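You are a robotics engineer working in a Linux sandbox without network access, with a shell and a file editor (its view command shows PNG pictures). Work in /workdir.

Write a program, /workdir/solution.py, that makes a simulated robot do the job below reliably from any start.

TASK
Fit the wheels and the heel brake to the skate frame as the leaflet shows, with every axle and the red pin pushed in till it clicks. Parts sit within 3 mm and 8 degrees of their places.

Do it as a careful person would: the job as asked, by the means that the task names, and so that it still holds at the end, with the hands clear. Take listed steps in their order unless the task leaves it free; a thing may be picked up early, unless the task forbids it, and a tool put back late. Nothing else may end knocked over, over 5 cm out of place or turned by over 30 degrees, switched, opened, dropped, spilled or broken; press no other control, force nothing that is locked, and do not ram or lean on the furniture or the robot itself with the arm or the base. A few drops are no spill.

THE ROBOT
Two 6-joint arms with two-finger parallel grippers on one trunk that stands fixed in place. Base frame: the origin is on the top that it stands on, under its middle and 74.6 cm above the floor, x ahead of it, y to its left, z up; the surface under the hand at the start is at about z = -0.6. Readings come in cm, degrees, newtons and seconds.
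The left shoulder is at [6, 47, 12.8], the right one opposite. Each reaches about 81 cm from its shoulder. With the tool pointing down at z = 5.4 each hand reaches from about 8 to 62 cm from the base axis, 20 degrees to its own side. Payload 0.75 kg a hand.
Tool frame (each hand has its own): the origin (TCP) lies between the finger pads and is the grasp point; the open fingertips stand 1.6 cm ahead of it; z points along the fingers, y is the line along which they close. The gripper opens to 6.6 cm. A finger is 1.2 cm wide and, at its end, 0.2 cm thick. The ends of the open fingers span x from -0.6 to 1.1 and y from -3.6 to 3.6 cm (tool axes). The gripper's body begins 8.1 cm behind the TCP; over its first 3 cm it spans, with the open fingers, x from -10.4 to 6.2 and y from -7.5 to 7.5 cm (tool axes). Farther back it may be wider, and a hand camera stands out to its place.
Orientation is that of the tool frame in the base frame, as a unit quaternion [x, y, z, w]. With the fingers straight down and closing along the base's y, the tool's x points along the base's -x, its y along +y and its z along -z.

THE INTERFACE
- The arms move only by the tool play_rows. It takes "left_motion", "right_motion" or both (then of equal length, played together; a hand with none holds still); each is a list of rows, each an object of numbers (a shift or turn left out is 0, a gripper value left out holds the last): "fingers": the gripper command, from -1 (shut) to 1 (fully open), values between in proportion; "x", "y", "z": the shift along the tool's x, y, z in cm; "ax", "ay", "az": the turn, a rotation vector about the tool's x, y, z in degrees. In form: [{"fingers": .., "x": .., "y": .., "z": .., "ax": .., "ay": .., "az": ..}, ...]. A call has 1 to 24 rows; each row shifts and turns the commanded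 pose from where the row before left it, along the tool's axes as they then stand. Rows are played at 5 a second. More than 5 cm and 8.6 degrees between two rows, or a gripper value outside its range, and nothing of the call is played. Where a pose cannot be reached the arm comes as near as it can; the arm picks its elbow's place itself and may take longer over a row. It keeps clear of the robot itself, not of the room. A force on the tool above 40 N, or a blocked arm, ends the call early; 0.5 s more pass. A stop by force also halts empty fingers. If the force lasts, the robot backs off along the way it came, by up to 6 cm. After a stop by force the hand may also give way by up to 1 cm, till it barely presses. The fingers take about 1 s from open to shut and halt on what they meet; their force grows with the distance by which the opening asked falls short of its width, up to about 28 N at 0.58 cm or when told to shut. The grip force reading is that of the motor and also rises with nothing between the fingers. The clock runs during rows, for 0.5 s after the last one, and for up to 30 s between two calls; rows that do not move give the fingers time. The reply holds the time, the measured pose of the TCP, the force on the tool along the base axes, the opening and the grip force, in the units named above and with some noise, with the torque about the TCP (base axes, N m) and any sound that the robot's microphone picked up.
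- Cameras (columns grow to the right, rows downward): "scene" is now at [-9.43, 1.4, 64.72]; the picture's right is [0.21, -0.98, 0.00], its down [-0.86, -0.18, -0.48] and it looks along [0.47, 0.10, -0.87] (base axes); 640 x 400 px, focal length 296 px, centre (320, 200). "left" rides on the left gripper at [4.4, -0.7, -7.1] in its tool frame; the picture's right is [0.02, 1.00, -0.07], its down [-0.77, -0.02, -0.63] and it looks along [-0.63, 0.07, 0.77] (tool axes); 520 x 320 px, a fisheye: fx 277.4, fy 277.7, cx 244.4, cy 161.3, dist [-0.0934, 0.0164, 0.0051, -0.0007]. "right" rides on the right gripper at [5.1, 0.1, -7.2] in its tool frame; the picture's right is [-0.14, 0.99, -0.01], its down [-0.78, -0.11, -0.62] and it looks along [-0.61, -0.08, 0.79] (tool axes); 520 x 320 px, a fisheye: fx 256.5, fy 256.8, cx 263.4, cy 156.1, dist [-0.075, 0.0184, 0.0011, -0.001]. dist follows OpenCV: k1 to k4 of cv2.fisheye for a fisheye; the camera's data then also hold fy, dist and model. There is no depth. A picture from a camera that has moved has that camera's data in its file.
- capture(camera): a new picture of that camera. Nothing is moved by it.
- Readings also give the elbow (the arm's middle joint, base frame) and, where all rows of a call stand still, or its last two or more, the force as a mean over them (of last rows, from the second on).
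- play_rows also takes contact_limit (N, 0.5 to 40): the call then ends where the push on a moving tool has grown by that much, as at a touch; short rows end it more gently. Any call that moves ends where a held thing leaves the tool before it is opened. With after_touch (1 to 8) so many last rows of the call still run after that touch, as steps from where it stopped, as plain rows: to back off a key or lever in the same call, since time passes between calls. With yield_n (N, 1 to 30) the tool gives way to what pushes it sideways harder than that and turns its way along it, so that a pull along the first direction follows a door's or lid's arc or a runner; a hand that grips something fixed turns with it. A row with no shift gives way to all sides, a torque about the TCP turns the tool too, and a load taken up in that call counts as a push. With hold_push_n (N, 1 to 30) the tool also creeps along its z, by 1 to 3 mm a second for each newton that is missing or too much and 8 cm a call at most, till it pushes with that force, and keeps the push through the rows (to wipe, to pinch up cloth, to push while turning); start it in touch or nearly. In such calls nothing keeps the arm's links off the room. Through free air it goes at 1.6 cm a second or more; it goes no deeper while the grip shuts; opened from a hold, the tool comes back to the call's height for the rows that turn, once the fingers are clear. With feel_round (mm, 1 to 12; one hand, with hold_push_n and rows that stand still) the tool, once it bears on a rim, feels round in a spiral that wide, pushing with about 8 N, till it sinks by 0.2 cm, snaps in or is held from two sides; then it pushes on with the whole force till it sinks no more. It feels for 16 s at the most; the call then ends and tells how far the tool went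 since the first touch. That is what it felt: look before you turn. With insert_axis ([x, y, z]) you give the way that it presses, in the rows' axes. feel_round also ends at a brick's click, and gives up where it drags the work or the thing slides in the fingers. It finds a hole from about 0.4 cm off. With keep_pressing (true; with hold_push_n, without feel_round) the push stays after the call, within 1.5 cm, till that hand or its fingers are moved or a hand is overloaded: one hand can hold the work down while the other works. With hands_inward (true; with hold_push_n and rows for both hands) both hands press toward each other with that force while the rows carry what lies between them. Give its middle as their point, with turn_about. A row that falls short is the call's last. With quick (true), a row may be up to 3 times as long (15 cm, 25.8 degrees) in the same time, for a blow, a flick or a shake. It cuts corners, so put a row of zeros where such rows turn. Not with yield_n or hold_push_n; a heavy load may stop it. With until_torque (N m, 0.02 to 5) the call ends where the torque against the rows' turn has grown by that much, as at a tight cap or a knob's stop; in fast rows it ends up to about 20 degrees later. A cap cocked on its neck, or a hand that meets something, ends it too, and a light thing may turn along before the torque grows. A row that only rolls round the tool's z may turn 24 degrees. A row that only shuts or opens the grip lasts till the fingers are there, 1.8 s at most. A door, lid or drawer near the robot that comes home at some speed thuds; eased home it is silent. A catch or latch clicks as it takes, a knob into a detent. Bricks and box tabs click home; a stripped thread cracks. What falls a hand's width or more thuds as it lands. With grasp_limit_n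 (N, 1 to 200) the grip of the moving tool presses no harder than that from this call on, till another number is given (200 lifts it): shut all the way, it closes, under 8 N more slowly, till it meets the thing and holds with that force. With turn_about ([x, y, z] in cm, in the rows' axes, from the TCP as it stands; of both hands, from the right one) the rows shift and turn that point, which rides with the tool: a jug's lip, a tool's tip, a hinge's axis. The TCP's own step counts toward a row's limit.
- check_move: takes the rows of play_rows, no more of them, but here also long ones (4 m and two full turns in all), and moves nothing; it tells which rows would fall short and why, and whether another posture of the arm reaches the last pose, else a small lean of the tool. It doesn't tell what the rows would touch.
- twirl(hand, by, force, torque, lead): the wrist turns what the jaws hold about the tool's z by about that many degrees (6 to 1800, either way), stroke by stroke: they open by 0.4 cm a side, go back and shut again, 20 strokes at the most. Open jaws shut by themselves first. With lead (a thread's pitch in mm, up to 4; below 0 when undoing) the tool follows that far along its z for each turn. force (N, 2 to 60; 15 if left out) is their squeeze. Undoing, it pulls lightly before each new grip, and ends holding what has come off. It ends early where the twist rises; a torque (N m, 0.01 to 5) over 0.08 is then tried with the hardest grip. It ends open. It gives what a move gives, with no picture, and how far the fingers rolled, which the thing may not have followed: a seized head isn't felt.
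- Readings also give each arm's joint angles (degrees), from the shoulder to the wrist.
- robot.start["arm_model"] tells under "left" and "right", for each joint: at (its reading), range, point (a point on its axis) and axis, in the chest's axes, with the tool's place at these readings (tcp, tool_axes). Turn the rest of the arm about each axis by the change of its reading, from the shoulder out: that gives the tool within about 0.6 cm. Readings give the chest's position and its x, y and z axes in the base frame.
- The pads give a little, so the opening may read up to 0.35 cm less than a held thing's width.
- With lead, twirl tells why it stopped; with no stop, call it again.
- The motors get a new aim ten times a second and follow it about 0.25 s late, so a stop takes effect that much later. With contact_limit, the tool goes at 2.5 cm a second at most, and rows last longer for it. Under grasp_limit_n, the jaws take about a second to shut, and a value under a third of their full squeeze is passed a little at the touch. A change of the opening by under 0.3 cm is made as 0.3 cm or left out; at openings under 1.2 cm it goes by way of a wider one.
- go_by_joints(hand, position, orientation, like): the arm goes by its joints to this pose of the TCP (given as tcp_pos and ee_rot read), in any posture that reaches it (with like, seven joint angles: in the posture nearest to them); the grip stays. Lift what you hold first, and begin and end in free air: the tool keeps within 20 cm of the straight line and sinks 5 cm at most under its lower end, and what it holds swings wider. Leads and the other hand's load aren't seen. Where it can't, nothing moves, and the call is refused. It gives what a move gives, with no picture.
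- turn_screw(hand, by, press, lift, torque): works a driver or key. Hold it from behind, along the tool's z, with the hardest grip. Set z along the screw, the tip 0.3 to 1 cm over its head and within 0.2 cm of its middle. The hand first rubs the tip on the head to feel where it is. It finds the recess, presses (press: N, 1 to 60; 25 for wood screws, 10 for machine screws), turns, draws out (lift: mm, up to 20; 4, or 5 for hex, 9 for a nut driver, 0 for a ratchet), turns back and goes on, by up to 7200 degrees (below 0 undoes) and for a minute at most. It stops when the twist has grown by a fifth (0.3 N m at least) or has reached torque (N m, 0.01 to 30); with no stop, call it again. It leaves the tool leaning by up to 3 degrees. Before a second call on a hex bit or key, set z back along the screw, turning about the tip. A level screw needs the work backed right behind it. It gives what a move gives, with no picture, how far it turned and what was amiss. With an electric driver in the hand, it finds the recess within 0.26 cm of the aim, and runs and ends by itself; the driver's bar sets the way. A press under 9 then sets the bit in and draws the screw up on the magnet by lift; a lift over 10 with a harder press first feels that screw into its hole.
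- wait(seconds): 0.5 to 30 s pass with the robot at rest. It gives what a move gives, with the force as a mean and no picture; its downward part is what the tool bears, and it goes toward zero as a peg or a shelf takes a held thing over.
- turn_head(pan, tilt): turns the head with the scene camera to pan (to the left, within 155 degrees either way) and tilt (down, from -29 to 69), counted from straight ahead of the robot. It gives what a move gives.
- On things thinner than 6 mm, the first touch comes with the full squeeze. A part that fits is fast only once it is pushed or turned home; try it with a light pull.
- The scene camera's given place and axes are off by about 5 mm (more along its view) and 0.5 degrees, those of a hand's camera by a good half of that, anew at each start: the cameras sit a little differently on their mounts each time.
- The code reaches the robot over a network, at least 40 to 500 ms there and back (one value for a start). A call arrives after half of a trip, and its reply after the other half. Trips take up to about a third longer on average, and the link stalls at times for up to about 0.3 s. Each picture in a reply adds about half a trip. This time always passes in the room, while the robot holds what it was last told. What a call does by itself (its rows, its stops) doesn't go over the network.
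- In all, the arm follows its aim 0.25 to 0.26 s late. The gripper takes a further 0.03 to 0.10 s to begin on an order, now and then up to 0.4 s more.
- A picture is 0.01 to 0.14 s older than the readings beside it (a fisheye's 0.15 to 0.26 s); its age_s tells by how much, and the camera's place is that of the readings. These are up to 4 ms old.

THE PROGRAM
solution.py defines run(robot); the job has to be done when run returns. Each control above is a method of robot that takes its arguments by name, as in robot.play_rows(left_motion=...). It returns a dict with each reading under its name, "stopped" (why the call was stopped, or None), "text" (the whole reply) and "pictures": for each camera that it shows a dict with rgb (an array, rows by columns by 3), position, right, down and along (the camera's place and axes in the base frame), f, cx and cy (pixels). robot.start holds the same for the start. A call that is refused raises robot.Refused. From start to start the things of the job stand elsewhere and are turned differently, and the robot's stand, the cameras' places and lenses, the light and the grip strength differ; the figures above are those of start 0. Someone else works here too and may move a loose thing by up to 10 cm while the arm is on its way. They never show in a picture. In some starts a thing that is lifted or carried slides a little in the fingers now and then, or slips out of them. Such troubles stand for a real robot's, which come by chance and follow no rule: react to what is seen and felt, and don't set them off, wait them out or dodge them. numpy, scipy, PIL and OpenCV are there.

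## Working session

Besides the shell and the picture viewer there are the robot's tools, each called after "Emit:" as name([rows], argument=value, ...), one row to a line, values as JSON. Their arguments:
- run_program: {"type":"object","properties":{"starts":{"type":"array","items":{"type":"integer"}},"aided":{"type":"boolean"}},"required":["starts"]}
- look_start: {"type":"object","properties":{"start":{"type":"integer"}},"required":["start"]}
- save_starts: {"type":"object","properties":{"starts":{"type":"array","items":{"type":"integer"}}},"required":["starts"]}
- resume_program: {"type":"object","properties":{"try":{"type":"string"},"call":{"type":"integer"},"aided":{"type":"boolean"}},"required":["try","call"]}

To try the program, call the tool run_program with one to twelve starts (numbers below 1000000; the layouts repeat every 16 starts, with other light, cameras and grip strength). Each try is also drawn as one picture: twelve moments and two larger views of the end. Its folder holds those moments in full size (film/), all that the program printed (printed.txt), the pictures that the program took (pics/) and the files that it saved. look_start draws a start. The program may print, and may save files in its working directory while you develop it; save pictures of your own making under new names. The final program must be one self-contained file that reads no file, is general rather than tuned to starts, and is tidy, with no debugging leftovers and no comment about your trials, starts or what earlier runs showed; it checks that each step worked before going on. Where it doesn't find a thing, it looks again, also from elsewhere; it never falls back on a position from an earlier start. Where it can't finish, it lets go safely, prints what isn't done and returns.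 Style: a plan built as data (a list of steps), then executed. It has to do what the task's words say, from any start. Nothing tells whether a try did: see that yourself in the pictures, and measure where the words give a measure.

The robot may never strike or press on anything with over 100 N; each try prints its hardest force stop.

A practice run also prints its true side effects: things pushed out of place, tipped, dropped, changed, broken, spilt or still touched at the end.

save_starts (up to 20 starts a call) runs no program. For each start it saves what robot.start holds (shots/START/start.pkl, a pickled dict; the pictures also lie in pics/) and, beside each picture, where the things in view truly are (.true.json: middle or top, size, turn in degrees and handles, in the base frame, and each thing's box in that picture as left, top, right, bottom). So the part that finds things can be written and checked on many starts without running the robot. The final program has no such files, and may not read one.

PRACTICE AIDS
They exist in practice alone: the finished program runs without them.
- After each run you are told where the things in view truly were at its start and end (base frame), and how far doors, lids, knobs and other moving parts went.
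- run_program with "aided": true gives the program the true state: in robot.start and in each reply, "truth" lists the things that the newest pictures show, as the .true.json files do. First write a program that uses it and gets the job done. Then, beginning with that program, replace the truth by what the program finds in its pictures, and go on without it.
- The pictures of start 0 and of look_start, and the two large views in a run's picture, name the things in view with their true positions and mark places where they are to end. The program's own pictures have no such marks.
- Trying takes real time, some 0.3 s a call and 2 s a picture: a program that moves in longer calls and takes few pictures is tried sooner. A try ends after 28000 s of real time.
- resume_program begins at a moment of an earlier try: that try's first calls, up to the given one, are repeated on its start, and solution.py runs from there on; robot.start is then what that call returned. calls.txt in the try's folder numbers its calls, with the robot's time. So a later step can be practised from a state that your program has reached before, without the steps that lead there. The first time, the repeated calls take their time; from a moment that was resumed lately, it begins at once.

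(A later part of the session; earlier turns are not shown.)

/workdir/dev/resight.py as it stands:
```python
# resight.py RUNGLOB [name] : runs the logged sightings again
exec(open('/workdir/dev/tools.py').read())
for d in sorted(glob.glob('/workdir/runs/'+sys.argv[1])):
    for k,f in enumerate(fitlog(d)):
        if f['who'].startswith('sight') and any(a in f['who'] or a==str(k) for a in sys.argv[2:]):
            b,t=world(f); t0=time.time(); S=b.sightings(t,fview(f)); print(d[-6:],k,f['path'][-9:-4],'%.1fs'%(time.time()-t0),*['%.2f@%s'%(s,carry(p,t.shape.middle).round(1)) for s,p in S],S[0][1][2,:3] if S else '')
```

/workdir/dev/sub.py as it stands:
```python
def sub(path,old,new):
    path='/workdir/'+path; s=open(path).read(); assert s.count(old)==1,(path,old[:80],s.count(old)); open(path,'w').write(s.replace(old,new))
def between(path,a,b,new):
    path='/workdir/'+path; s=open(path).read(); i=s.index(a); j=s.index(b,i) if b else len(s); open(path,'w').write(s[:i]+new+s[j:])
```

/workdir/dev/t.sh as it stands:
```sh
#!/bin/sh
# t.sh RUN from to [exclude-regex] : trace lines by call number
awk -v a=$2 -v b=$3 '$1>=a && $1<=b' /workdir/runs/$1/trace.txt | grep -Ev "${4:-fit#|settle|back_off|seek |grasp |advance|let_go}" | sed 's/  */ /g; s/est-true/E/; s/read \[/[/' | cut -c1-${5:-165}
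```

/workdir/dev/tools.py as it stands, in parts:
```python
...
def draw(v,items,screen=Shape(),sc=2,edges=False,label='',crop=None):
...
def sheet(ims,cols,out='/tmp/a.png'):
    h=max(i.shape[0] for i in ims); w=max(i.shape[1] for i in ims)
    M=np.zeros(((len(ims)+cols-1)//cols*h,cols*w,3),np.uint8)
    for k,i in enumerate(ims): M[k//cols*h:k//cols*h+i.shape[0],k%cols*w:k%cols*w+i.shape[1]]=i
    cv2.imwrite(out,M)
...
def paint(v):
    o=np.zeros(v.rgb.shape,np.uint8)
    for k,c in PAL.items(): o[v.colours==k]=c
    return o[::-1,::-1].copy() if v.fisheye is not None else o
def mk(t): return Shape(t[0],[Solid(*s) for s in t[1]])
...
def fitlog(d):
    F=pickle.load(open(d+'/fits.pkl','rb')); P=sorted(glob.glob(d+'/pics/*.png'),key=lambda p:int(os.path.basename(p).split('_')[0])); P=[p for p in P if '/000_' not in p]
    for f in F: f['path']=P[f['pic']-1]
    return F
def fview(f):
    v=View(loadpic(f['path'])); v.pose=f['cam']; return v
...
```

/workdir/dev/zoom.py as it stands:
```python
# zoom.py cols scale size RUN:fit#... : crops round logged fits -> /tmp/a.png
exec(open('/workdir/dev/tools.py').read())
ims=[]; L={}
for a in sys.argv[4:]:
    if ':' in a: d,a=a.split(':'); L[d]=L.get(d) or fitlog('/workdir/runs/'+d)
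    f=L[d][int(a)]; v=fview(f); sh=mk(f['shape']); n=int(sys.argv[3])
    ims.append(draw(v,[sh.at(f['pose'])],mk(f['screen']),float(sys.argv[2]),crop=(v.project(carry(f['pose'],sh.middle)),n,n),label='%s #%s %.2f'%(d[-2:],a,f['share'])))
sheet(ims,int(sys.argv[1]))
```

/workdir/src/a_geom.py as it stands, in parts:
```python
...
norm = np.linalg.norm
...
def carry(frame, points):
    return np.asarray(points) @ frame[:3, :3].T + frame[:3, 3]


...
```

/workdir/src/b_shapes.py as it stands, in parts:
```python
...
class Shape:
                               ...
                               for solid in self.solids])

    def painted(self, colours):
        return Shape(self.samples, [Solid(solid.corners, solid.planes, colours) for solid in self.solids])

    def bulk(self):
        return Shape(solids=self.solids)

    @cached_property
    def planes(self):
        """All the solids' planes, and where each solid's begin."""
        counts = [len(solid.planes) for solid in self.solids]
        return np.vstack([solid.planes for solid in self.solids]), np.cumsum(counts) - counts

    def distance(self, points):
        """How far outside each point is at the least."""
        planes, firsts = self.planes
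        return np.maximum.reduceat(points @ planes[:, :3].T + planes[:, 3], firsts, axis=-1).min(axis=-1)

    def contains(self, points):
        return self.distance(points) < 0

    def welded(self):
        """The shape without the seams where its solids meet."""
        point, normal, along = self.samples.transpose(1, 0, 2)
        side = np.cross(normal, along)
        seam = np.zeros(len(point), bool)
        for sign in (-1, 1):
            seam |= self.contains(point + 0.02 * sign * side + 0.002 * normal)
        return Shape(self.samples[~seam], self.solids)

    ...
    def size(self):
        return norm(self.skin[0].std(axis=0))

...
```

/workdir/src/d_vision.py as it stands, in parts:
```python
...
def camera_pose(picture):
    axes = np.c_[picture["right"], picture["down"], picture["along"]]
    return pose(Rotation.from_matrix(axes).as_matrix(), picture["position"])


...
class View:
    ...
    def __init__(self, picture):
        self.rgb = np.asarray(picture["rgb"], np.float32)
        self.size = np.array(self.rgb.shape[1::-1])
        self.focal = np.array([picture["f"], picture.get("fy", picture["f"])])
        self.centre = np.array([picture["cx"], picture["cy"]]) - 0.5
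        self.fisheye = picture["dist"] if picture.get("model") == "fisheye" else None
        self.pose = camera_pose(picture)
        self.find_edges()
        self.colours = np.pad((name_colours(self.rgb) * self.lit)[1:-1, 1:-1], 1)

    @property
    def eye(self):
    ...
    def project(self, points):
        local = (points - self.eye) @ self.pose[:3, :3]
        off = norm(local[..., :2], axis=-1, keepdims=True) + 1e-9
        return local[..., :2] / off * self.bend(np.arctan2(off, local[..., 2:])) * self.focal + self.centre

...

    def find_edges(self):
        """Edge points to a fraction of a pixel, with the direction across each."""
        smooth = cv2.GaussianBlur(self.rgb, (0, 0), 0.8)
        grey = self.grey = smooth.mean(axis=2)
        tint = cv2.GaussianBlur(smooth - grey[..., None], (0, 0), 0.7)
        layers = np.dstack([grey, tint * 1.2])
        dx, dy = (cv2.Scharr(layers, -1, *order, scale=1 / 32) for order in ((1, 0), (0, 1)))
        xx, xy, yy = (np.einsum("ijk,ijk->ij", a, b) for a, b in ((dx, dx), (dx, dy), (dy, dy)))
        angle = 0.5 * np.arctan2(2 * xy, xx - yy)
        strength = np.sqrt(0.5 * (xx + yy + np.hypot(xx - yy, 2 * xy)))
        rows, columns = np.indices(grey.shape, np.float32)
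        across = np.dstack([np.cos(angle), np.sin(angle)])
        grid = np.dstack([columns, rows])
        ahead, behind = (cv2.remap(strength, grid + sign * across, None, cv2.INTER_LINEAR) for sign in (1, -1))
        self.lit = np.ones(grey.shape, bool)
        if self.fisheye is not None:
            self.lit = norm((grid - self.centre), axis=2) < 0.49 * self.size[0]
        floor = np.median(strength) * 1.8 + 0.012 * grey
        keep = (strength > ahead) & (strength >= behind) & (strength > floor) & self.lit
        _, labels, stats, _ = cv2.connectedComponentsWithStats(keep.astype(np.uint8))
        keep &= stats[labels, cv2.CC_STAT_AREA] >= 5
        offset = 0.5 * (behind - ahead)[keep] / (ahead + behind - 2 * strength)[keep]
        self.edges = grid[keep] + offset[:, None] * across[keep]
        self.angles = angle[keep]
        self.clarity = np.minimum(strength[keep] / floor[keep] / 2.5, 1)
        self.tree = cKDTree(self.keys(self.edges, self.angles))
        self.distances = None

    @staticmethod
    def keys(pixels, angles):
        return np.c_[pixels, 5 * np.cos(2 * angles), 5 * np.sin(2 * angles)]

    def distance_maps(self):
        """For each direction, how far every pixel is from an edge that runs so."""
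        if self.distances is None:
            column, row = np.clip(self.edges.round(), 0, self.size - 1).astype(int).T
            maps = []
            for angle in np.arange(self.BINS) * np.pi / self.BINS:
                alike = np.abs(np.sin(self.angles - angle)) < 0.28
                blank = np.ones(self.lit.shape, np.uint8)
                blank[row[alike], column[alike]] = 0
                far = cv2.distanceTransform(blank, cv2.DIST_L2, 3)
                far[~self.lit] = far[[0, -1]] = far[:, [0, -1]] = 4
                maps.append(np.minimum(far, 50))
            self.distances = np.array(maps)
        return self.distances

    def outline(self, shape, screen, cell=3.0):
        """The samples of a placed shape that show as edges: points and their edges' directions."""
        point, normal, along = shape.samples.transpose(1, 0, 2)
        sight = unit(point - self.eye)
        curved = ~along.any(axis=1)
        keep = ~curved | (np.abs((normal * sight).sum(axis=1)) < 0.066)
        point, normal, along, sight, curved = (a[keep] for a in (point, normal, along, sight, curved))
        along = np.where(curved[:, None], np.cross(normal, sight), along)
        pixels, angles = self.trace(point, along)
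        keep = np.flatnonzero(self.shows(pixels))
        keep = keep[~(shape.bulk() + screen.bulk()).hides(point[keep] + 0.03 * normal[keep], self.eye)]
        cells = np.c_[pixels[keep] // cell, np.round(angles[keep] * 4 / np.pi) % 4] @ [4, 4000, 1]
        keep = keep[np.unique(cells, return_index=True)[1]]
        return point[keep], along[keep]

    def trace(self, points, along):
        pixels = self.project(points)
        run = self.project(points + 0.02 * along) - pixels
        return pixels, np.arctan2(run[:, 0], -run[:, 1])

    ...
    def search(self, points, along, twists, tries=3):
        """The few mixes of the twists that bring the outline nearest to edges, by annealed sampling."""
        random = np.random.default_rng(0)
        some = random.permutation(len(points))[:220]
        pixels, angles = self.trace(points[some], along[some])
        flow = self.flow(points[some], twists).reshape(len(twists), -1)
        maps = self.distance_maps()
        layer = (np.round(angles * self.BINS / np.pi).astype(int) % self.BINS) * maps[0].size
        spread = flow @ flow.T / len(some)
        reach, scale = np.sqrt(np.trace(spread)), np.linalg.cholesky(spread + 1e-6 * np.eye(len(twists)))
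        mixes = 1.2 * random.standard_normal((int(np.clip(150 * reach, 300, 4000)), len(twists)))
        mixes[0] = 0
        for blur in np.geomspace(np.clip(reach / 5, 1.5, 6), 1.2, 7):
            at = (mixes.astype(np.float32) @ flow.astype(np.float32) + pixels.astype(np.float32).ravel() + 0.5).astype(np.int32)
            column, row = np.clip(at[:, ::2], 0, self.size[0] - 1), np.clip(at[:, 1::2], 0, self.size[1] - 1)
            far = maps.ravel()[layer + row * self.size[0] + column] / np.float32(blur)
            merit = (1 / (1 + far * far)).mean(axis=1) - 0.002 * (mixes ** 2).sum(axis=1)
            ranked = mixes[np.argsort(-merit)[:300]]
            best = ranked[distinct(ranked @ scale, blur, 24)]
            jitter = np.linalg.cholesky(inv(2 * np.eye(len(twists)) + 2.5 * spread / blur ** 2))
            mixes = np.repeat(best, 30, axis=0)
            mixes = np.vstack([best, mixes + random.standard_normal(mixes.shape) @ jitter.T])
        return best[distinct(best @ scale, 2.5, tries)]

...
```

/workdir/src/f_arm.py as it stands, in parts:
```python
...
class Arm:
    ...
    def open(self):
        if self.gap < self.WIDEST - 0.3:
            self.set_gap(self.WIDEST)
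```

Emit:
run_program(starts=[11,6,12,9], aided=true)

```text
start 11: the program ran to its end; ended at 1538 s after 722 calls; force stops 0; side effects: none; picture: runs/024_start11/film.png
truly, at the start (base frame, cm): white wheel middle [27.3, 44.0, 3.2], turned 101.0 degrees; orange wheel middle [20.7, 42.6, 3.4], turned 101.0 degrees; orange wheel middle [25.6, 53.0, 3.4], turned 101.0 degrees; white wheel middle [18.9, 51.7, 3.2], turned 101.0 degrees; brake holder middle [37.8, -21.2, 0.9], turned -113.0 degrees; brake pad middle [61.2, -12.5, 0.9], turned -109.0 degrees; gold axle middle [16.3, -3.0, 1.0], turned -47.0 degrees; gold axle middle [19.0, -5.9, 1.0], turned -47.0 degrees; gold axle middle [21.7, -8.8, 1.0], turned -47.0 degrees; black axle middle [24.7, -11.5, 1.0], turned -47.0 degrees; red pin middle [27.5, -14.4, 0.9], turned -47.0 degrees; axle rest middle [21.6, -9.0, 0.1], turned -47.0 degrees; skate leaflet middle [52.1, 13.0, 12.3], turned -91.0 degrees; wheel rack middle [23.1, 47.9, 0.3], turned -79.0 degrees
truly, at the end (base frame, cm): white wheel middle [33.8, 4.3, 5.6], turned 94.0 degrees; orange wheel middle [33.2, 12.1, 5.6], turned 94.0 degrees; orange wheel middle [32.6, 19.8, 5.6], turned -85.0 degrees; white wheel middle [32.1, 27.6, 5.6], turned -86.0 degrees; brake holder middle [34.1, 0.4, 5.4], turned -85.0 degrees; brake pad middle [34.4, -2.3, 7.1], turned -85.0 degrees; gold axle middle [31.3, 27.5, 5.6], turned -86.0 degrees; gold axle middle [31.9, 19.8, 5.6], turned -86.0 degrees; gold axle middle [32.5, 12.0, 5.6], turned -86.0 degrees; black axle middle [33.1, 4.2, 5.6], turned -86.0 degrees; red pin middle [33.6, -2.3, 6.3], turned -85.0 degrees; wheel rack middle [24.7, 48.3, 0.3], turned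 -76.0 degrees
white wheel into place 4: stopped in row 11 (left hand): the held thing left the tool; the commanded pose is now the measured one; trying again
white wheel into place 4: stopped in row 7 (left hand): the held thing left the tool; the commanded pose is now the measured one; trying again
Done: white wheel into place 4
Done: orange wheel into place 3
Done: orange wheel into place 2
Done: white wheel into place 1
Done: gold axle through wheel 1
Done: gold axle through wheel 2
Done: gold axle through wheel 3
Done: brake holder onto the heel
Done: black axle through the holder and wheel 4
brake pad into the holder: no free way for the right arm; trying again
brake pad into the holder: no free way for the right arm; trying again
brake pad into the holder: no free way for the right arm; trying again
brake pad into the holder: no free way for the right arm; trying again
brake pad into the holder: no free way for the right arm; trying again
brake pad into the holder: no free way for the right arm; trying again
Done: brake pad into the holder
Done: red pin through the holder and the pad

start 6: the program ran to its end; ended at 601 s after 251 calls; force stops 0; side effects: none; picture: runs/024_start6/film.png
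truly, at the start (base frame, cm): white wheel middle [26.9, 46.1, 4.1], turned 74.0 degrees; orange wheel middle [20.3, 47.9, 4.3], turned 74.0 degrees; orange wheel middle [29.3, 54.9, 4.3], turned 74.0 degrees; white wheel middle [22.8, 56.8, 4.1], turned 74.0 degrees; brake holder middle [38.5, -11.3, 1.8], turned -66.0 degrees; brake pad middle [31.1, -7.3, 1.8], turned -88.0 degrees; gold axle middle [23.8, -14.1, 1.9], turned -87.0 degrees; gold axle middle [24.0, -18.1, 1.9], turned -87.0 degrees; gold axle middle [24.2, -22.1, 1.9], turned -87.0 degrees; black axle middle [24.8, -26.1, 1.9], turned -87.0 degrees; red pin middle [25.0, -30.1, 1.8], turned -87.0 degrees; skate leaflet middle [55.9, 7.7, 13.2], turned -81.0 degrees; axle rest middle [24.0, -22.1, 1.0], turned -87.0 degrees; wheel rack middle [24.9, 51.5, 1.2], turned -106.0 degrees
truly, at the end (base frame, cm): white wheel middle [25.5, 29.1, 6.5], turned -88.0 degrees; orange wheel middle [25.8, 21.3, 6.5], turned -88.0 degrees; orange wheel middle [26.1, 13.6, 6.5], turned -88.0 degrees; white wheel middle [26.5, 5.7, 6.5], turned -87.0 degrees; brake holder middle [38.5, -11.3, 1.8], turned -66.0 degrees; brake pad middle [31.1, -7.3, 1.8], turned -88.0 degrees; gold axle middle [17.0, 17.6, 0.6], turned -62.0 degrees; gold axle middle [24.0, -18.3, 1.9], turned -87.0 degrees; gold axle middle [24.2, -22.3, 1.9], turned -87.0 degrees; black axle middle [24.8, -26.3, 1.9], turned -87.0 degrees; red pin middle [25.0, -30.3, 1.8], turned -87.0 degrees; wheel rack middle [25.8, 51.4, 1.2], turned -108.0 degrees; axle rest middle [24.0, -22.3, 1.0], turned -87.0 degrees
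Done: white wheel into place 4
Done: orange wheel into place 3
Done: orange wheel into place 2
Done: white wheel into place 1
Stopped: can't find the gold axle. Not done: gold axle through wheel 1; gold axle through wheel 2; gold axle through wheel 3; brake holder onto the heel; black axle through the holder and wheel 4; brake pad into the holder; red pin through the holder and the pad

start 12: the program ran to its end; ended at 931 s after 477 calls; force stops 0; side effects: none; picture: runs/024_start12/film.png
truly, at the start (base frame, cm): white wheel middle [31.1, 27.8, 3.4], turned -46.0 degrees; orange wheel middle [26.3, 23.0, 3.6], turned -46.0 degrees; orange wheel middle [24.7, 34.3, 3.6], turned -46.0 degrees; white wheel middle [19.8, 29.6, 3.4], turned -46.0 degrees; brake holder middle [33.0, -30.6, 1.1], turned -108.0 degrees; brake pad middle [47.3, -25.2, 1.1], turned -43.0 degrees; gold axle middle [17.4, -25.7, 1.2], turned -73.0 degrees; gold axle middle [18.6, -29.5, 1.2], turned -73.0 degrees; gold axle middle [19.8, -33.3, 1.2], turned -73.0 degrees; black axle middle [21.3, -37.0, 1.2], turned -73.0 degrees; red pin middle [22.5, -40.9, 1.1], turned -73.0 degrees; axle rest middle [19.6, -33.4, 0.3], turned -73.0 degrees; wheel rack middle [25.6, 28.5, 0.5], turned -46.0 degrees; skate leaflet middle [62.1, -2.5, 12.5], turned -88.0 degrees
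truly, at the end (base frame, cm): white wheel middle [34.5, 9.9, 5.8], turned -82.0 degrees; orange wheel middle [36.7, -5.6, 5.8], turned -82.0 degrees; orange wheel middle [35.6, 2.1, 5.8], turned -82.0 degrees; white wheel middle [37.8, -13.4, 5.8], turned -82.0 degrees; brake holder middle [38.3, -17.1, 5.7], turned -82.0 degrees; brake pad middle [38.6, -19.7, 7.3], turned -82.0 degrees; gold axle middle [33.7, 9.7, 5.8], turned -82.0 degrees; gold axle middle [34.8, 2.0, 5.8], turned -82.0 degrees; gold axle middle [35.9, -5.7, 5.8], turned -82.0 degrees; black axle middle [37.0, -13.4, 5.8], turned -82.0 degrees; red pin middle [22.5, -41.0, 1.1], turned -73.0 degrees; axle rest middle [19.6, -33.5, 0.3], turned -73.0 degrees; wheel rack middle [25.4, 28.7, 0.5], turned -46.0 degrees
Done: white wheel into place 4
Done: orange wheel into place 3
Done: orange wheel into place 2
Done: white wheel into place 1
Done: gold axle through wheel 1
Done: gold axle through wheel 2
Done: gold axle through wheel 3
Done: brake holder onto the heel
Done: black axle through the holder and wheel 4
Done: brake pad into the holder
red pin through the holder and the pad: no hand can take the red pin to its place; trying again
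red pin through the holder and the pad: no hand can take the red pin to its place; trying again
red pin through the holder and the pad: no hand can take the red pin to its place; trying again
red pin through the holder and the pad: no hand can take the red pin to its place; trying again
red pin through the holder and the pad: no hand can take the red pin to its place; trying again
red pin through the holder and the pad: no hand can take the red pin to its place; trying again
Stopped: no hand can take the red pin to its place. Not done: red pin through the holder and the pad

start 9: the program ran to its end; ended at 914 s after 525 calls; force stops 0; side effects: none; picture: runs/024_start9/film.png
truly, at the start (base frame, cm): white wheel middle [35.8, 23.8, 3.8], turned 89.0 degrees; orange wheel middle [29.0, 23.8, 4.0], turned 89.0 degrees; orange wheel middle [36.0, 33.1, 4.0], turned -91.0 degrees; white wheel middle [29.2, 33.1, 3.8], turned 89.0 degrees; brake holder middle [55.7, -23.1, 1.4], turned -37.0 degrees; brake pad middle [55.2, -37.4, 1.5], turned -89.0 degrees; gold axle middle [19.0, -23.0, 1.6], turned -49.0 degrees; gold axle middle [21.6, -26.0, 1.6], turned -49.0 degrees; gold axle middle [24.2, -29.1, 1.6], turned -49.0 degrees; black axle middle [27.1, -31.9, 1.6], turned -49.0 degrees; red pin middle [29.7, -34.9, 1.5], turned -49.0 degrees; axle rest middle [24.0, -29.2, 0.6], turned -49.0 degrees; wheel rack middle [32.5, 28.5, 0.9], turned -91.0 degrees; skate leaflet middle [61.9, 7.4, 12.8], turned -77.0 degrees
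truly, at the end (base frame, cm): white wheel middle [38.8, -14.6, 6.2], turned -83.0 degrees; orange wheel middle [37.8, -6.9, 6.2], turned 97.0 degrees; orange wheel middle [36.9, 0.9, 6.2], turned -83.0 degrees; white wheel middle [36.0, 8.6, 6.2], turned 97.0 degrees; brake holder middle [39.2, -18.4, 6.0], turned -83.0 degrees; brake pad middle [39.6, -21.2, 7.7], turned -82.0 degrees; gold axle middle [35.2, 8.5, 6.2], turned -83.0 degrees; gold axle middle [36.2, 0.8, 6.2], turned -83.0 degrees; gold axle middle [37.1, -7.0, 6.2], turned -83.0 degrees; black axle middle [38.0, -14.7, 6.2], turned -83.0 degrees; red pin middle [38.9, -21.2, 6.9], turned -82.0 degrees; axle rest middle [23.9, -29.2, 0.6], turned -49.0 degrees; wheel rack middle [32.2, 28.5, 0.9], turned -91.0 degrees
white wheel into place 4: the white wheel doesn't go in; trying again
Done: white wheel into place 4
Done: orange wheel into place 3
Done: orange wheel into place 2
Done: white wheel into place 1
Done: gold axle through wheel 1
Done: gold axle through wheel 2
Done: gold axle through wheel 3
Done: brake holder onto the heel
Done: black axle through the holder and wheel 4
Done: brake pad into the holder
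Done: red pin through the holder and the pad
```

```bash
cd /workdir && cat > dev/s.sh <<'E'
#!/bin/sh
# s.sh RUN 'step text' from to [exclude] : trace lines relative to a step's first call
n=$(grep "==== $2" /workdir/runs/$1/trace.txt | head -1 | awk '{print $1}'); /workdir/dev/t.sh $1 $((n+$3)) $((n+$4)) "$5"
E
chmod +x dev/s.sh; dev/s.sh 024_start6 'gold axle' 0 50 | head -40; dev/s.sh 024_start12 'red pin' 0 10; dev/s.sh 024_start11 'brake pad' 0 36 | cut -c1-130
```

```text
 131 inspect: at 0.03 -0.01 -0.01 -0.20 -0.10 -0.07 E 0.27 0.19 -0.01 yaw 0.1 tilt 90/89
 131 carry_out ======== gold axle through wheel 1 t=263 cpu=28
 132 travel: left q [-76 46 46 1 69 -1] at [20.9 -9.7 14.4]
 133 sightings: #112 axle rest 1.80 at 24.24 -22.07 -0.05 up 0.01 -0.00 1.00 E 0.23 0.03 -0.04 yaw 0.1 tilt 0/90
 134 travel: left q [-76 46 45 1 69 -1] at [20.4 -9.8 14.8]
 135 sightings: #113 axle rest 1.80 at 24.23 -22.07 -0.05 up 0.01 -0.00 1.00 E 0.22 0.02 -0.05 yaw 0.1 tilt 0/89
 135 handiest: none
 135 handiest: right [ 22.8 -14.1 1.9] tilt pick 36 place 30 width 1.6 to [15.9 17.4 0.7] up [-0.1 0. 1. ]
 138 travel: left q [ 12 -18 103 -2 96 1] at [25.9 50.8 24.8]
 139 travel: right q [ 93 16 112 -43 60 115] at [ 16.1 -14.2 7.6]
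 140 locate: gold axle 22.63 -13.84 1.72 E 0.11 0.34 -0.16 yaw 1.1 tilt 90/89
 143 locate: gold axle 22.63 -13.89 1.78 E 0.10 0.30 -0.09 yaw 1.2 tilt 90/88
 146 locate: gold axle 22.61 -13.89 1.83 E 0.09 0.29 -0.04 yaw 1.2 tilt 90/89
 147 set_gap: 0.00 -> 1.46 (26 N)
 148 slide: miss -0.05 -0.32 -0.37 force 0 [-0.31, 0.45, -4.68]
 149 check: at -2.86 -43.46 -0.83 -0.30 -0.69 1.93 | hand -0.02 0.01 -0.04 -0.18 0.23 -0.28 gap 1.46 E 0.19 0.29 -0.03 yaw 0.1 tilt 90/89
 149 set_down []
 150 travel: right q [ 90 70 20 -26 76 63] at [14.6 16.7 5.5]
 151 check: at -8.39 -11.55 -2.14 -1.88 5.93 28.11 | hand -0.04 0.01 -0.02 -0.03 0.25 -0.08 gap 1.46 E 0.26 0.20 -0.19 yaw 0.3 tilt 83/96
 155 slide: miss -0.03 0.12 0.24 force 1 [0.22, 2.07, 2.22]
 157 slide: miss 0.13 -0.06 -0.39 force 0 [0.61, 17.29, -1.65]
 158 travel: right q [84 51 46 -2 63 49] at [12.3 13.3 9.9]
 160 sightings: #124 gold axle 1.57 at 16.12 17.16 0.64 up -0.09 0.00 1.00 E 0.21 0.22 -0.07 yaw 3.5 tilt 84/95
 162 travel: right q [ 0 -19 103 2 96 -2] at [ 26.1 -46.3 25.3]
 163 travel: left q [-71 -11 100 1 85 -2] at [14.9 22.3 23.2]
 164 sightings: #125 gold axle 1.23 at 16.13 17.36 0.66 up -0.09 0.00 1.00 E 0.31 0.24 -0.06 yaw -5.0 tilt 84/95
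 165 travel: left q [ 12 -18 102 -2 96 1] at [25.9 50.8 25. ]
 167 sightings: #127 gold axle []
 169 sightings: #129 gold axle 1.28 at 16.03 17.06 0.65 up -0.09 0.00 1.00 E 0.10 0.13 -0.06 yaw 4.1 tilt 84/95
 171 sightings: #131 gold axle 1.40 at 16.03 17.08 0.65 up -0.09 -0.00 1.00 E 0.13 0.11 -0.06 yaw 1.8 tilt 84/95
 172 travel: left q [-46 34 67 1 99 32] at [33.9 18.5 13.8]
 173 sightings: #132 gold axle 1.54 1.24 at 19.43 19.67 0.67 up -0.09 -0.00 1.00 E 1.47 1.25 -0.06 yaw 9.2 tilt 84/95
 174 travel: left q [-68 -12 102 0 85 -2] at [15.7 23.4 22.9]
 175 sightings: #133 gold axle 1.14 at 16.49 16.90 0.66 up -0.09 0.00 1.00 E 0.50 0.04 -0.05 yaw 9.1 tilt 84/95
 176 travel: left q [-25 9 101 1 80 66] at [33. 34.7 13.3]
 177 sightings: #134 gold axle []
 178 travel: left q [-53 43 51 0 86 95] at [36.5 6.4 13. ]
 179 sightings: #135 gold axle 1.27 at 27.22 15.03 9.53 up 0.69 -0.49 0.53 E 9.58 -3.60 9.74 yaw 22.0 tilt 84/46
 180 travel: left q [-59 7 65 0 103 -1] at [23.4 18.2 32.7]
 181 sightings: #136 gold axle []
 443 inspect: at 0.14 0.04 -0.05 0.06 -0.06 -0.44 E -0.12 -0.07 -0.09 yaw -0.3 tilt 90/89
 443 carry_out ======== red pin through the holder and the pad t=851 cpu=67
 443 handiest: none
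 443 handiest: none
 445 slide: miss -0.02 -0.02 0.05 force 0 [-0.51, -0.99, -4.13]
 446 travel: right q [ 47 -7 107 0 99 1] at [ 19.1 -33. 19. ]
 447 sightings: #285 axle rest 1.95 1.39 at 19.28 -33.42 -0.81 up 0.00 -0.00 1.00 E -0.31 0.13 -0.10 yaw -0.4 tilt 0/90
 448 travel: right q [ 47 -6 108 0 99 2] at [ 19.1 -32.8 18.5]
 449 sightings: #286 axle rest 1.98 1.36 at 19.27 -33.44 -0.81 up 0.00 -0.00 1.00 E -0.32 0.11 -0.10 yaw -0.4 tilt 0/90
 449 handiest: none
 449 handiest: none
 451 slide: miss -0.10 -0.13 -0.20 force 0 [-4.07, -2.92, -3.44]
 452 travel: right q [ 47 -7 108 0 99 1] at [ 18.9 -33. 18.7]
 453 sightings: #287 axle rest 1.99 1.61 at 19.28 -33.40 -0.78 up 0.00 -0.00 1.00 E -0.31 0.14 -0.07 yaw -0.3 tilt 0/90
 453 travel: right q [ 47 -7 108 0 99 1] at [ 18.9 -32.9 18.7]
 558 inspect: at 0.04 0.00 0.02 0.00 0.77 0.17 E -0.42 -0.00 0.19 yaw 0.4 tilt 90/90
 558 carry_out ======== brake pad into the holder t=1205 cpu=185
 560 travel: left q [ 13 -18 103 0 96 0] at [25.6 51.4 24.8]
 561 travel: right q [ 33 38 74 1 39 -15] at [ 53.3 -15.9 8.5]
 562 sightings: #297 brake pad 2.05 at 60.81 -12.44 -1.03 up 0.00 -0.00 1.00 E -0.39 0.09 -0.03 yaw 0.4 tilt 90/90
 563 travel: right q [ 48 28 71 -24 55 56] at [ 46.7 -12.5 18.7]
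 564 sightings: #298 brake pad 2.00 at 60.73 -12.65 -0.88 up 0.00 -0.00 1.00 E -0.49 -0.11 0.13 yaw 0.7 tilt 90/90
 564 handiest: right [ 60.7 -12.6 -0.9] tilt pick 30 place 30 width 3.0 to [33.7 -2.2 5.3] up [ 0. -0. 1.]
 566 travel: right q [ 22 53 47 26 62 -58] at [ 59.2 -17.2 8.2]
 567 locate: brake pad 60.71 -12.40 -1.20 E -0.49 0.14 -0.20 yaw 0.2 tilt 90/90
 570 locate: brake pad 60.73 -12.34 -1.21 E -0.46 0.20 -0.21 yaw 0.0 tilt 90/90
 572 locate: brake pad 60.73 -12.31 -1.18 E -0.46 0.23 -0.17 yaw -0.1 tilt 90/90
 573 set_gap: 0.00 -> 2.82 (27 N)
 574 slide: miss -0.05 -0.04 -1.01 force 0 [3.62, 1.71, -4.63]
 575 check: at 26.37 -11.58 -3.73 -0.23 1.22 -21.97 | hand -0.03 -0.02 0.17 -0.65 -0.48 -0.06 gap 2.82 E -0.37 0.40 -0.26 yaw 0.4 
 575 TROUBLE no free way for the right arm
 575 TROUBLE no free way for the right arm
 575 put_back []
 575 set_down []
 576 travel: right q [ 26 63 32 23 65 -51] at [ 60.7 -12.6 6.5]
 577 check: at 26.46 -11.36 -3.38 0.77 1.15 -21.85 | hand -0.04 -0.03 0.20 -0.96 -0.72 -0.00 gap 2.82 E -0.40 0.40 -0.31 yaw 0.6 t
 580 slide: miss -0.02 -0.01 0.01 force 1 [1.0, 0.85, 2.21]
 582 slide: miss -0.09 -0.05 -0.02 force 0 [12.96, 6.63, -1.75]
 583 travel: right q [ 32 36 76 1 37 -16] at [ 53.3 -16.7 8.9]
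 585 sightings: #306 brake pad 2.04 at 60.71 -12.64 -1.02 up 0.01 -0.00 1.00 E -0.61 -0.08 -0.01 yaw 0.1 tilt 90/90
 586 travel: right q [ 48 27 72 -25 55 56] at [ 46.6 -13. 18.8]
 587 sightings: #307 brake pad 2.01 at 60.74 -12.68 -0.88 up -0.00 0.00 1.00 E -0.57 -0.14 0.12 yaw 0.8 tilt 90/90
 587 handiest: right [ 60.7 -12.7 -0.9] tilt pick 30 place 30 width 3.0 to [33.7 -2.2 5.3] up [ 0. -0. 1.]
 589 travel: right q [ 22 54 47 26 62 -59] at [ 59.1 -17.4 8. ]
 590 locate: brake pad 60.71 -12.42 -1.20 E -0.58 0.12 -0.19 yaw 0.4 tilt 90/90
 592 locate: brake pad 60.75 -12.36 -1.22 E -0.55 0.18 -0.22 yaw 0.1 tilt 90/90
 594 locate: brake pad 60.75 -12.32 -1.16 E -0.54 0.22 -0.15 yaw -0.1 tilt 90/90
```

```bash
cd /workdir && dev/s.sh 024_start9 'white wheel' 15 52 | cut -c1-150; python dev/zoom.py 4 4 90 024_start6:124 125 132 133 135 129 131 123
```

```text
 36 check: at 1.44 38.78 0.95 5.52 56.67 162.38 | hand -0.09 -0.00 -0.11 0.02 -0.38 -0.31 gap 2.35 E -0.10 0.34 -0.13 yaw 0.4 tilt 91/89
 39 travel: left q [ -56 57 32 -20 56 -147] at [ 38.3 -11.8 13.8]
 40 check: at -0.14 0.28 4.89 1.77 0.00 -0.45 | hand -0.09 -0.00 -0.10 -0.14 -0.39 -0.34 gap 2.35 E 0.22 0.38 -0.13 yaw 0.6 tilt 90/90
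 43 check: at 0.05 -0.16 2.28 -0.14 0.26 -0.01 | hand -0.08 -0.01 -0.11 -0.24 -0.38 -0.47 gap 2.35 E 0.15 0.31 -0.17 yaw -0.0 tilt 90/90
 46 slide: miss -0.04 -0.00 0.22 force 0 [3.23, -4.97, 0.57]
 47 check: at 0.01 -0.01 1.42 -0.36 0.00 -0.15 | hand -0.09 -0.00 -0.10 -0.33 -0.40 -0.57 gap 2.35 E 0.10 0.37 -0.14 yaw 0.8 tilt 90/90
 48 slide: miss -0.02 -0.04 0.68 force 0 [1.78, -2.67, 1.38]
 49 check: at -0.00 -0.06 0.70 -0.70 -0.28 -0.35 | hand -0.10 -0.00 -0.09 -0.41 -0.40 -0.71 gap 2.35 E 0.09 0.34 -0.18 yaw 0.6 tilt 91/90
 50 slide: miss -0.06 0.06 0.35 force 2 [-7.2, 11.62, -1.46]
 51 check: at -0.05 0.07 0.37 -0.08 -0.05 -0.45 | hand -0.10 -0.00 -0.09 -0.49 -0.39 -0.75 gap 2.35 E 0.12 0.37 -0.20 yaw 0.5 tilt 91/90
 51 feel_round [0.12]
 54 slide: miss -0.04 0.05 0.54 force 0 [-5.9, 8.22, -1.85]
 55 check: at -0.03 0.03 0.56 -0.24 -0.33 -0.50 | hand -0.10 -0.01 -0.09 -0.52 -0.36 -0.69 gap 2.35 E 0.14 0.34 -0.21 yaw 0.5 tilt 91/89
 55 feel_round [0.22]
 58 slide: miss -0.05 0.01 0.44 force 0 [0.24, -0.67, -0.06]
 59 check: at -0.03 -0.04 0.50 -0.54 -0.18 -0.20 | hand -0.07 -0.01 -0.09 -0.46 -0.27 -0.77 gap 2.35 E 0.15 0.38 -0.18 yaw 0.8 tilt 91/90
 59 feel_round [0.32]
 62 slide: miss -0.06 -0.04 0.74 force 0 [-7.63, 10.84, -1.68]
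 63 check: at -0.05 -0.09 0.77 -0.59 -0.10 -0.22 | hand -0.06 -0.01 -0.08 -0.42 -0.21 -0.85 gap 2.35 E 0.14 0.42 -0.21 yaw 0.7 tilt 91/90
 63 TROUBLE the white wheel doesn't go in
 64 slide: miss 0.02 0.19 0.04 force 0 [-4.87, 7.62, -4.32]
 65 travel: left q [ -56 56 35 -20 54 -146] at [ 38.5 -11.7 14.6]
 66 check: at -0.02 0.16 6.03 0.02 0.01 -0.07 | hand -0.06 -0.00 -0.08 -0.41 -0.18 -0.83 gap 2.35 E 0.11 0.36 -0.23 yaw 0.9 tilt 91/90
 70 check: at -0.04 0.14 2.24 0.14 0.43 0.19 | hand -0.06 -0.01 -0.09 -0.50 -0.17 -0.82 gap 2.35 E 0.10 0.35 -0.22 yaw 0.1 tilt 90/90
 72 slide: miss -0.10 -0.06 0.01 force 0 [1.21, -2.04, 1.93]
 73 check: at -0.03 -0.07 1.23 -0.28 -0.07 0.25 | hand -0.06 -0.01 -0.09 -0.48 -0.16 -0.82 gap 2.35 E 0.14 0.34 -0.25 yaw 1.2 tilt 91/90
```

View /tmp/a.png

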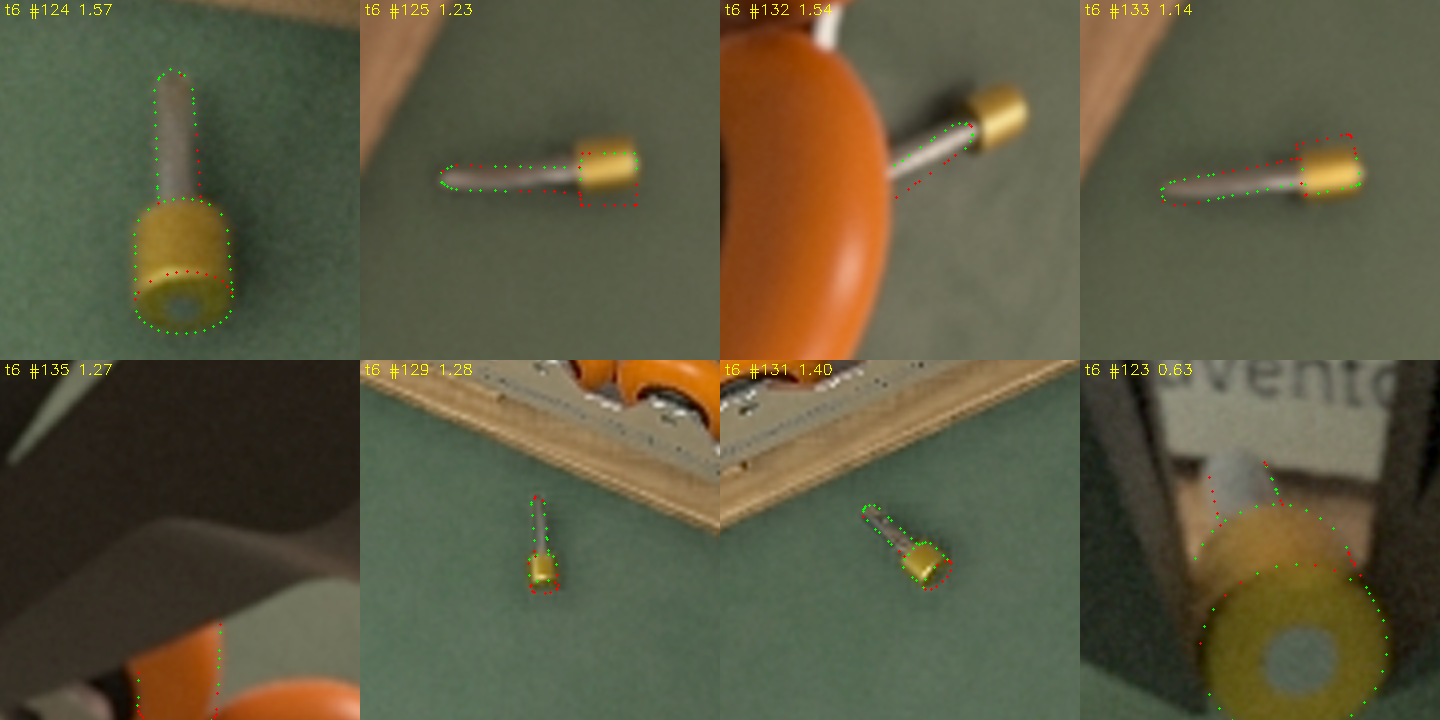

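```bash
cd /workdir && cat dev/frames.py | head -20; cat > /tmp/p.py <<'E'
exec(open('/workdir/dev/tools.py').read())
ims=[[],[],[]]
for d,ks in (('024_start6',(125,132,124)),('020_start5',(220,223)),('020_start12',(154,))):
    F=fitlog('/workdir/runs/'+d)
    for k in ks:
        f=F[k]; v=fview(f); c=(v.project(carry(f['pose'],mk(f['shape']).middle)),80,80)
        ims[0].append(draw(v,[],sc=3,edges=True,crop=c))
        P=paint(v)[::-1,::-1]; 
        logs=np.log(cv2.GaussianBlur(v.rgb,(0,0),1.0)+12); t=logs-logs.mean(2,keepdims=True)
        v.rgb=np.clip(128+250*t,0,255); ims[1].append(draw(v,[],sc=3,crop=c))
        v.rgb=P[...,::-1].astype(np.float32); ims[2].append(draw(v,[],sc=3,crop=c))
sheet(sum(ims,[]),6)
E
python /tmp/p.py
```

```text
FRAMES={0: [28.1, 9.25, -0.6, 9.4, [38.5, 29.1, 3.6]], 1: [34.85, 9.06, -0.8, -8.9, [34.8, 31.4, 3.3]], 2: [31.85, 2.58, -0.5, -13.18, [47.8, 18.5, 3.7]], 3: [28.05, 21.0, -0.0, 11.44, [26.7, 52.8, 4.2]], 4: [30.64, 2.77, -0.1, 9.11, [28.0, 27.2, 4.1]], 5: [34.24, 9.9, -0.9, -8.67, [32.1, 37.5, 3.3]], 6: [25.64, 16.67, -0.1, 1.95, [26.9, 46.1, 4.1]], 7: [34.0, 12.24, -0.1, -8.74, [51.6, 31.7, 4.1]], 8: [33.46, 3.35, -0.9, -3.67, [41.4, 31.6, 3.2]], 9: [37.84, -3.23, -0.4, 6.9, [35.8, 23.8, 3.8]], 10: [30.95, 0.94, -0.8, 10.25, [32.9, 31.2, 3.4]], 11: [32.77, 16.38, -1.0, 3.9, [27.3, 44.0, 3.2]], 12: [34.33, -1.61, -0.8, 7.77, [31.1, 27.8, 3.4]], 13: [37.7, 9.38, -1.0, -5.15, [29.6, 25.3, 3.2]], 14: [29.01, 7.99, -0.1, -10.37, [42.4, 39.9, 4.1]], 15: [34.3, 11.69, -0.6, -10.66, [51.2, 27.7, 3.5]]}
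```

View /tmp/a.png

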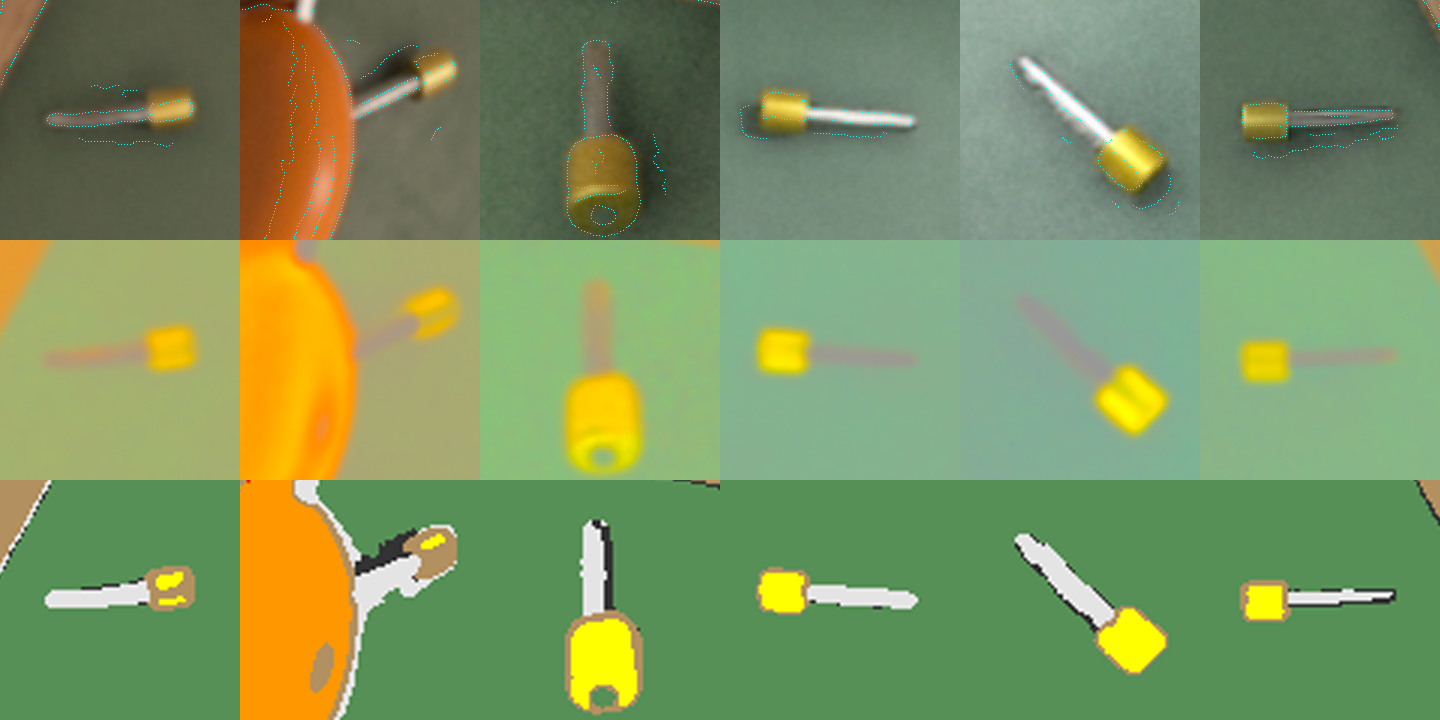

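```bash
cd /workdir && cp src/d_vision.py /tmp/d_old.py && cat > /tmp/e.py <<'E'
exec(open('/workdir/dev/sub.py').read())
between('src/d_vision.py','''    def find_edges(self):''','''    @staticmethod
    def keys''','''    def ridges(self, layers, least):
        """Edge points to a fraction of a pixel, each with the direction across it and its clarity."""
        dx, dy = (cv2.Scharr(layers, -1, *order, scale=1 / 32) for order in ((1, 0), (0, 1)))
        xx, xy, yy = (np.einsum("ijk,ijk->ij", a, b) for a, b in ((dx, dx), (dx, dy), (dy, dy)))
        angle = 0.5 * np.arctan2(2 * xy, xx - yy)
        strength = np.sqrt(0.5 * (xx + yy + np.hypot(xx - yy, 2 * xy)))
        pixels = np.dstack(np.indices(angle.shape, np.float32)[::-1])
        across = np.dstack([np.cos(angle), np.sin(angle)])
        ahead, behind = (cv2.remap(strength, pixels + sign * across, None, cv2.INTER_LINEAR) for sign in (1, -1))
        floor = np.median(strength) * 1.8 + least
        keep = (strength > ahead) & (strength >= behind) & (strength > floor) & self.lit
        _, labels, stats, _ = cv2.connectedComponentsWithStats(keep.astype(np.uint8))
        keep &= stats[labels, cv2.CC_STAT_AREA] >= 5
        offset = 0.5 * (behind - ahead)[keep] / (ahead + behind - 2 * strength)[keep]
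        return np.c_[pixels[keep] + offset[:, None] * across[keep], angle[keep], np.minimum(strength / floor / 2.5, 1)[keep]]

    def find_edges(self):
        """The plain edges, and those of tint alone, which outline even what gleams."""
        smooth = cv2.GaussianBlur(self.rgb, (0, 0), 0.8)
        self.grey = smooth.mean(axis=2)
        hues, tints = (cv2.GaussianBlur(layers - layers.mean(axis=2, keepdims=True), (0, 0), 0.7)
                       for layers in (smooth, np.log(smooth + 12)))
        plain = self.ridges(np.dstack([self.grey, 1.2 * hues]), 0.012 * self.grey)
        tinted = self.ridges(tints, 0.004 + 0.3 / (self.grey + 12))
        new = cKDTree(self.keys(plain[:, :2], plain[:, 2])).query(self.keys(tinted[:, :2], tinted[:, 2]))[0] > 1.4
        edges = np.vstack([plain, tinted[new]])
        self.edges, self.angles, self.clarity = edges[:, :2], edges[:, 2], edges[:, 3]
        self.tree = cKDTree(self.keys(self.edges, self.angles))

''')
sub('src/d_vision.py','''        self.pose = camera_pose(picture)
        self.find_edges()
''','''        self.pose = camera_pose(picture)
        off_centre = norm(np.dstack(np.indices(self.size)).swapaxes(0, 1) - self.centre, axis=2)
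        self.lit = (off_centre < 0.49 * self.size[0]) | (self.fisheye is None)
        self.find_edges()
''')
between('src/d_vision.py','''    def distance_maps(self):''','''    def outline''','''    @cached_property
    def distance_maps(self):
        """For each direction, how far every pixel is from an edge that runs so."""
        column, row = np.clip(self.edges.round(), 0, self.size - 1).astype(int).T
        maps = []
        for angle in np.arange(self.BINS) * np.pi / self.BINS:
            alike = np.abs(np.sin(self.angles - angle)) < 0.28
            blank = np.ones(self.lit.shape, np.uint8)
            blank[row[alike], column[alike]] = 0
            far = cv2.distanceTransform(blank, cv2.DIST_L2, 3)
            far[~self.lit] = far[[0, -1]] = far[:, [0, -1]] = 4
            maps.append(np.minimum(far, 50))
        return np.array(maps)

''')
sub('src/d_vision.py','maps = self.distance_maps()','maps = self.distance_maps')
E
python /tmp/e.py; sed -i 's/^        P=paint.*//; s/^        logs=.*//; s/^        v.rgb=.*//; s/^sheet.*//' /tmp/p.py; cat >> /tmp/p.py <<'E'
F=fitlog('/workdir/runs/024_start6')
big=[draw(fview(F[k]),[],sc=2,edges=True,crop=((260,160),360,260)) for k in (123,108)]
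cv2.imwrite('/tmp/a.png',np.vstack([np.hstack(ims[0]),np.hstack(big)]))
E
python /tmp/p.py;  python dev/resight.py 024_start6 124 125 129 131 132 133 135 & python dev/resight.py 020_start5 219 220 223 224 233 235; wait
```

```text
start6 124 right 1.2s 1.64@[17.3 17.9  0.4] [-0.09  0.    1.  ]
start6 125 _left 1.3s 1.62@[17.4 17.7  0.6] 1.08@[31.2 25.2  0.6] [-0.09  0.    1.  ]
start6 129 scene 1.9s 1.48@[17.2 17.8  0.5] [-0.09  0.    1.  ]
start6 131 scene 1.9s 1.49@[17.2 17.7  0.5] [-0.09 -0.    1.  ]
start6 132 _left 2.7s 1.59@[18.3 18.7  0.6] 1.12@[23.  19.2  6.1] [-0.09  0.    1.  ]
start6 133 _left 1.7s 1.57@[17.5 17.7  0.5] [-0.09 -0.    1.  ]
start6 135 _left 1.7s 1.17@[26.6 14.2 10.7] [ 0.67 -0.28  0.69]
start5 219 _left 2.4s 1.69@[15.8  0.9 -0.2] [-0.09  0.    1.  ]
start5 220 _left 2.6s 1.65@[15.9  0.9 -0.1] [-0.09  0.    1.  ]
start5 223 right 2.1s 1.59@[15.9  1.1 -0.1] [-0.09  0.    1.  ]
start5 224 right 2.5s 1.62@[16.   1.  -0.1] [-0.09 -0.    1.  ]
start5 233 right 2.0s 1.25@[51.9 -5.2  4.4] [0.86 0.32 0.41]
start5 235 _left 1.8s 1.59@[15.9  1.3 -0.2] [-0.09  0.    1.  ]
```

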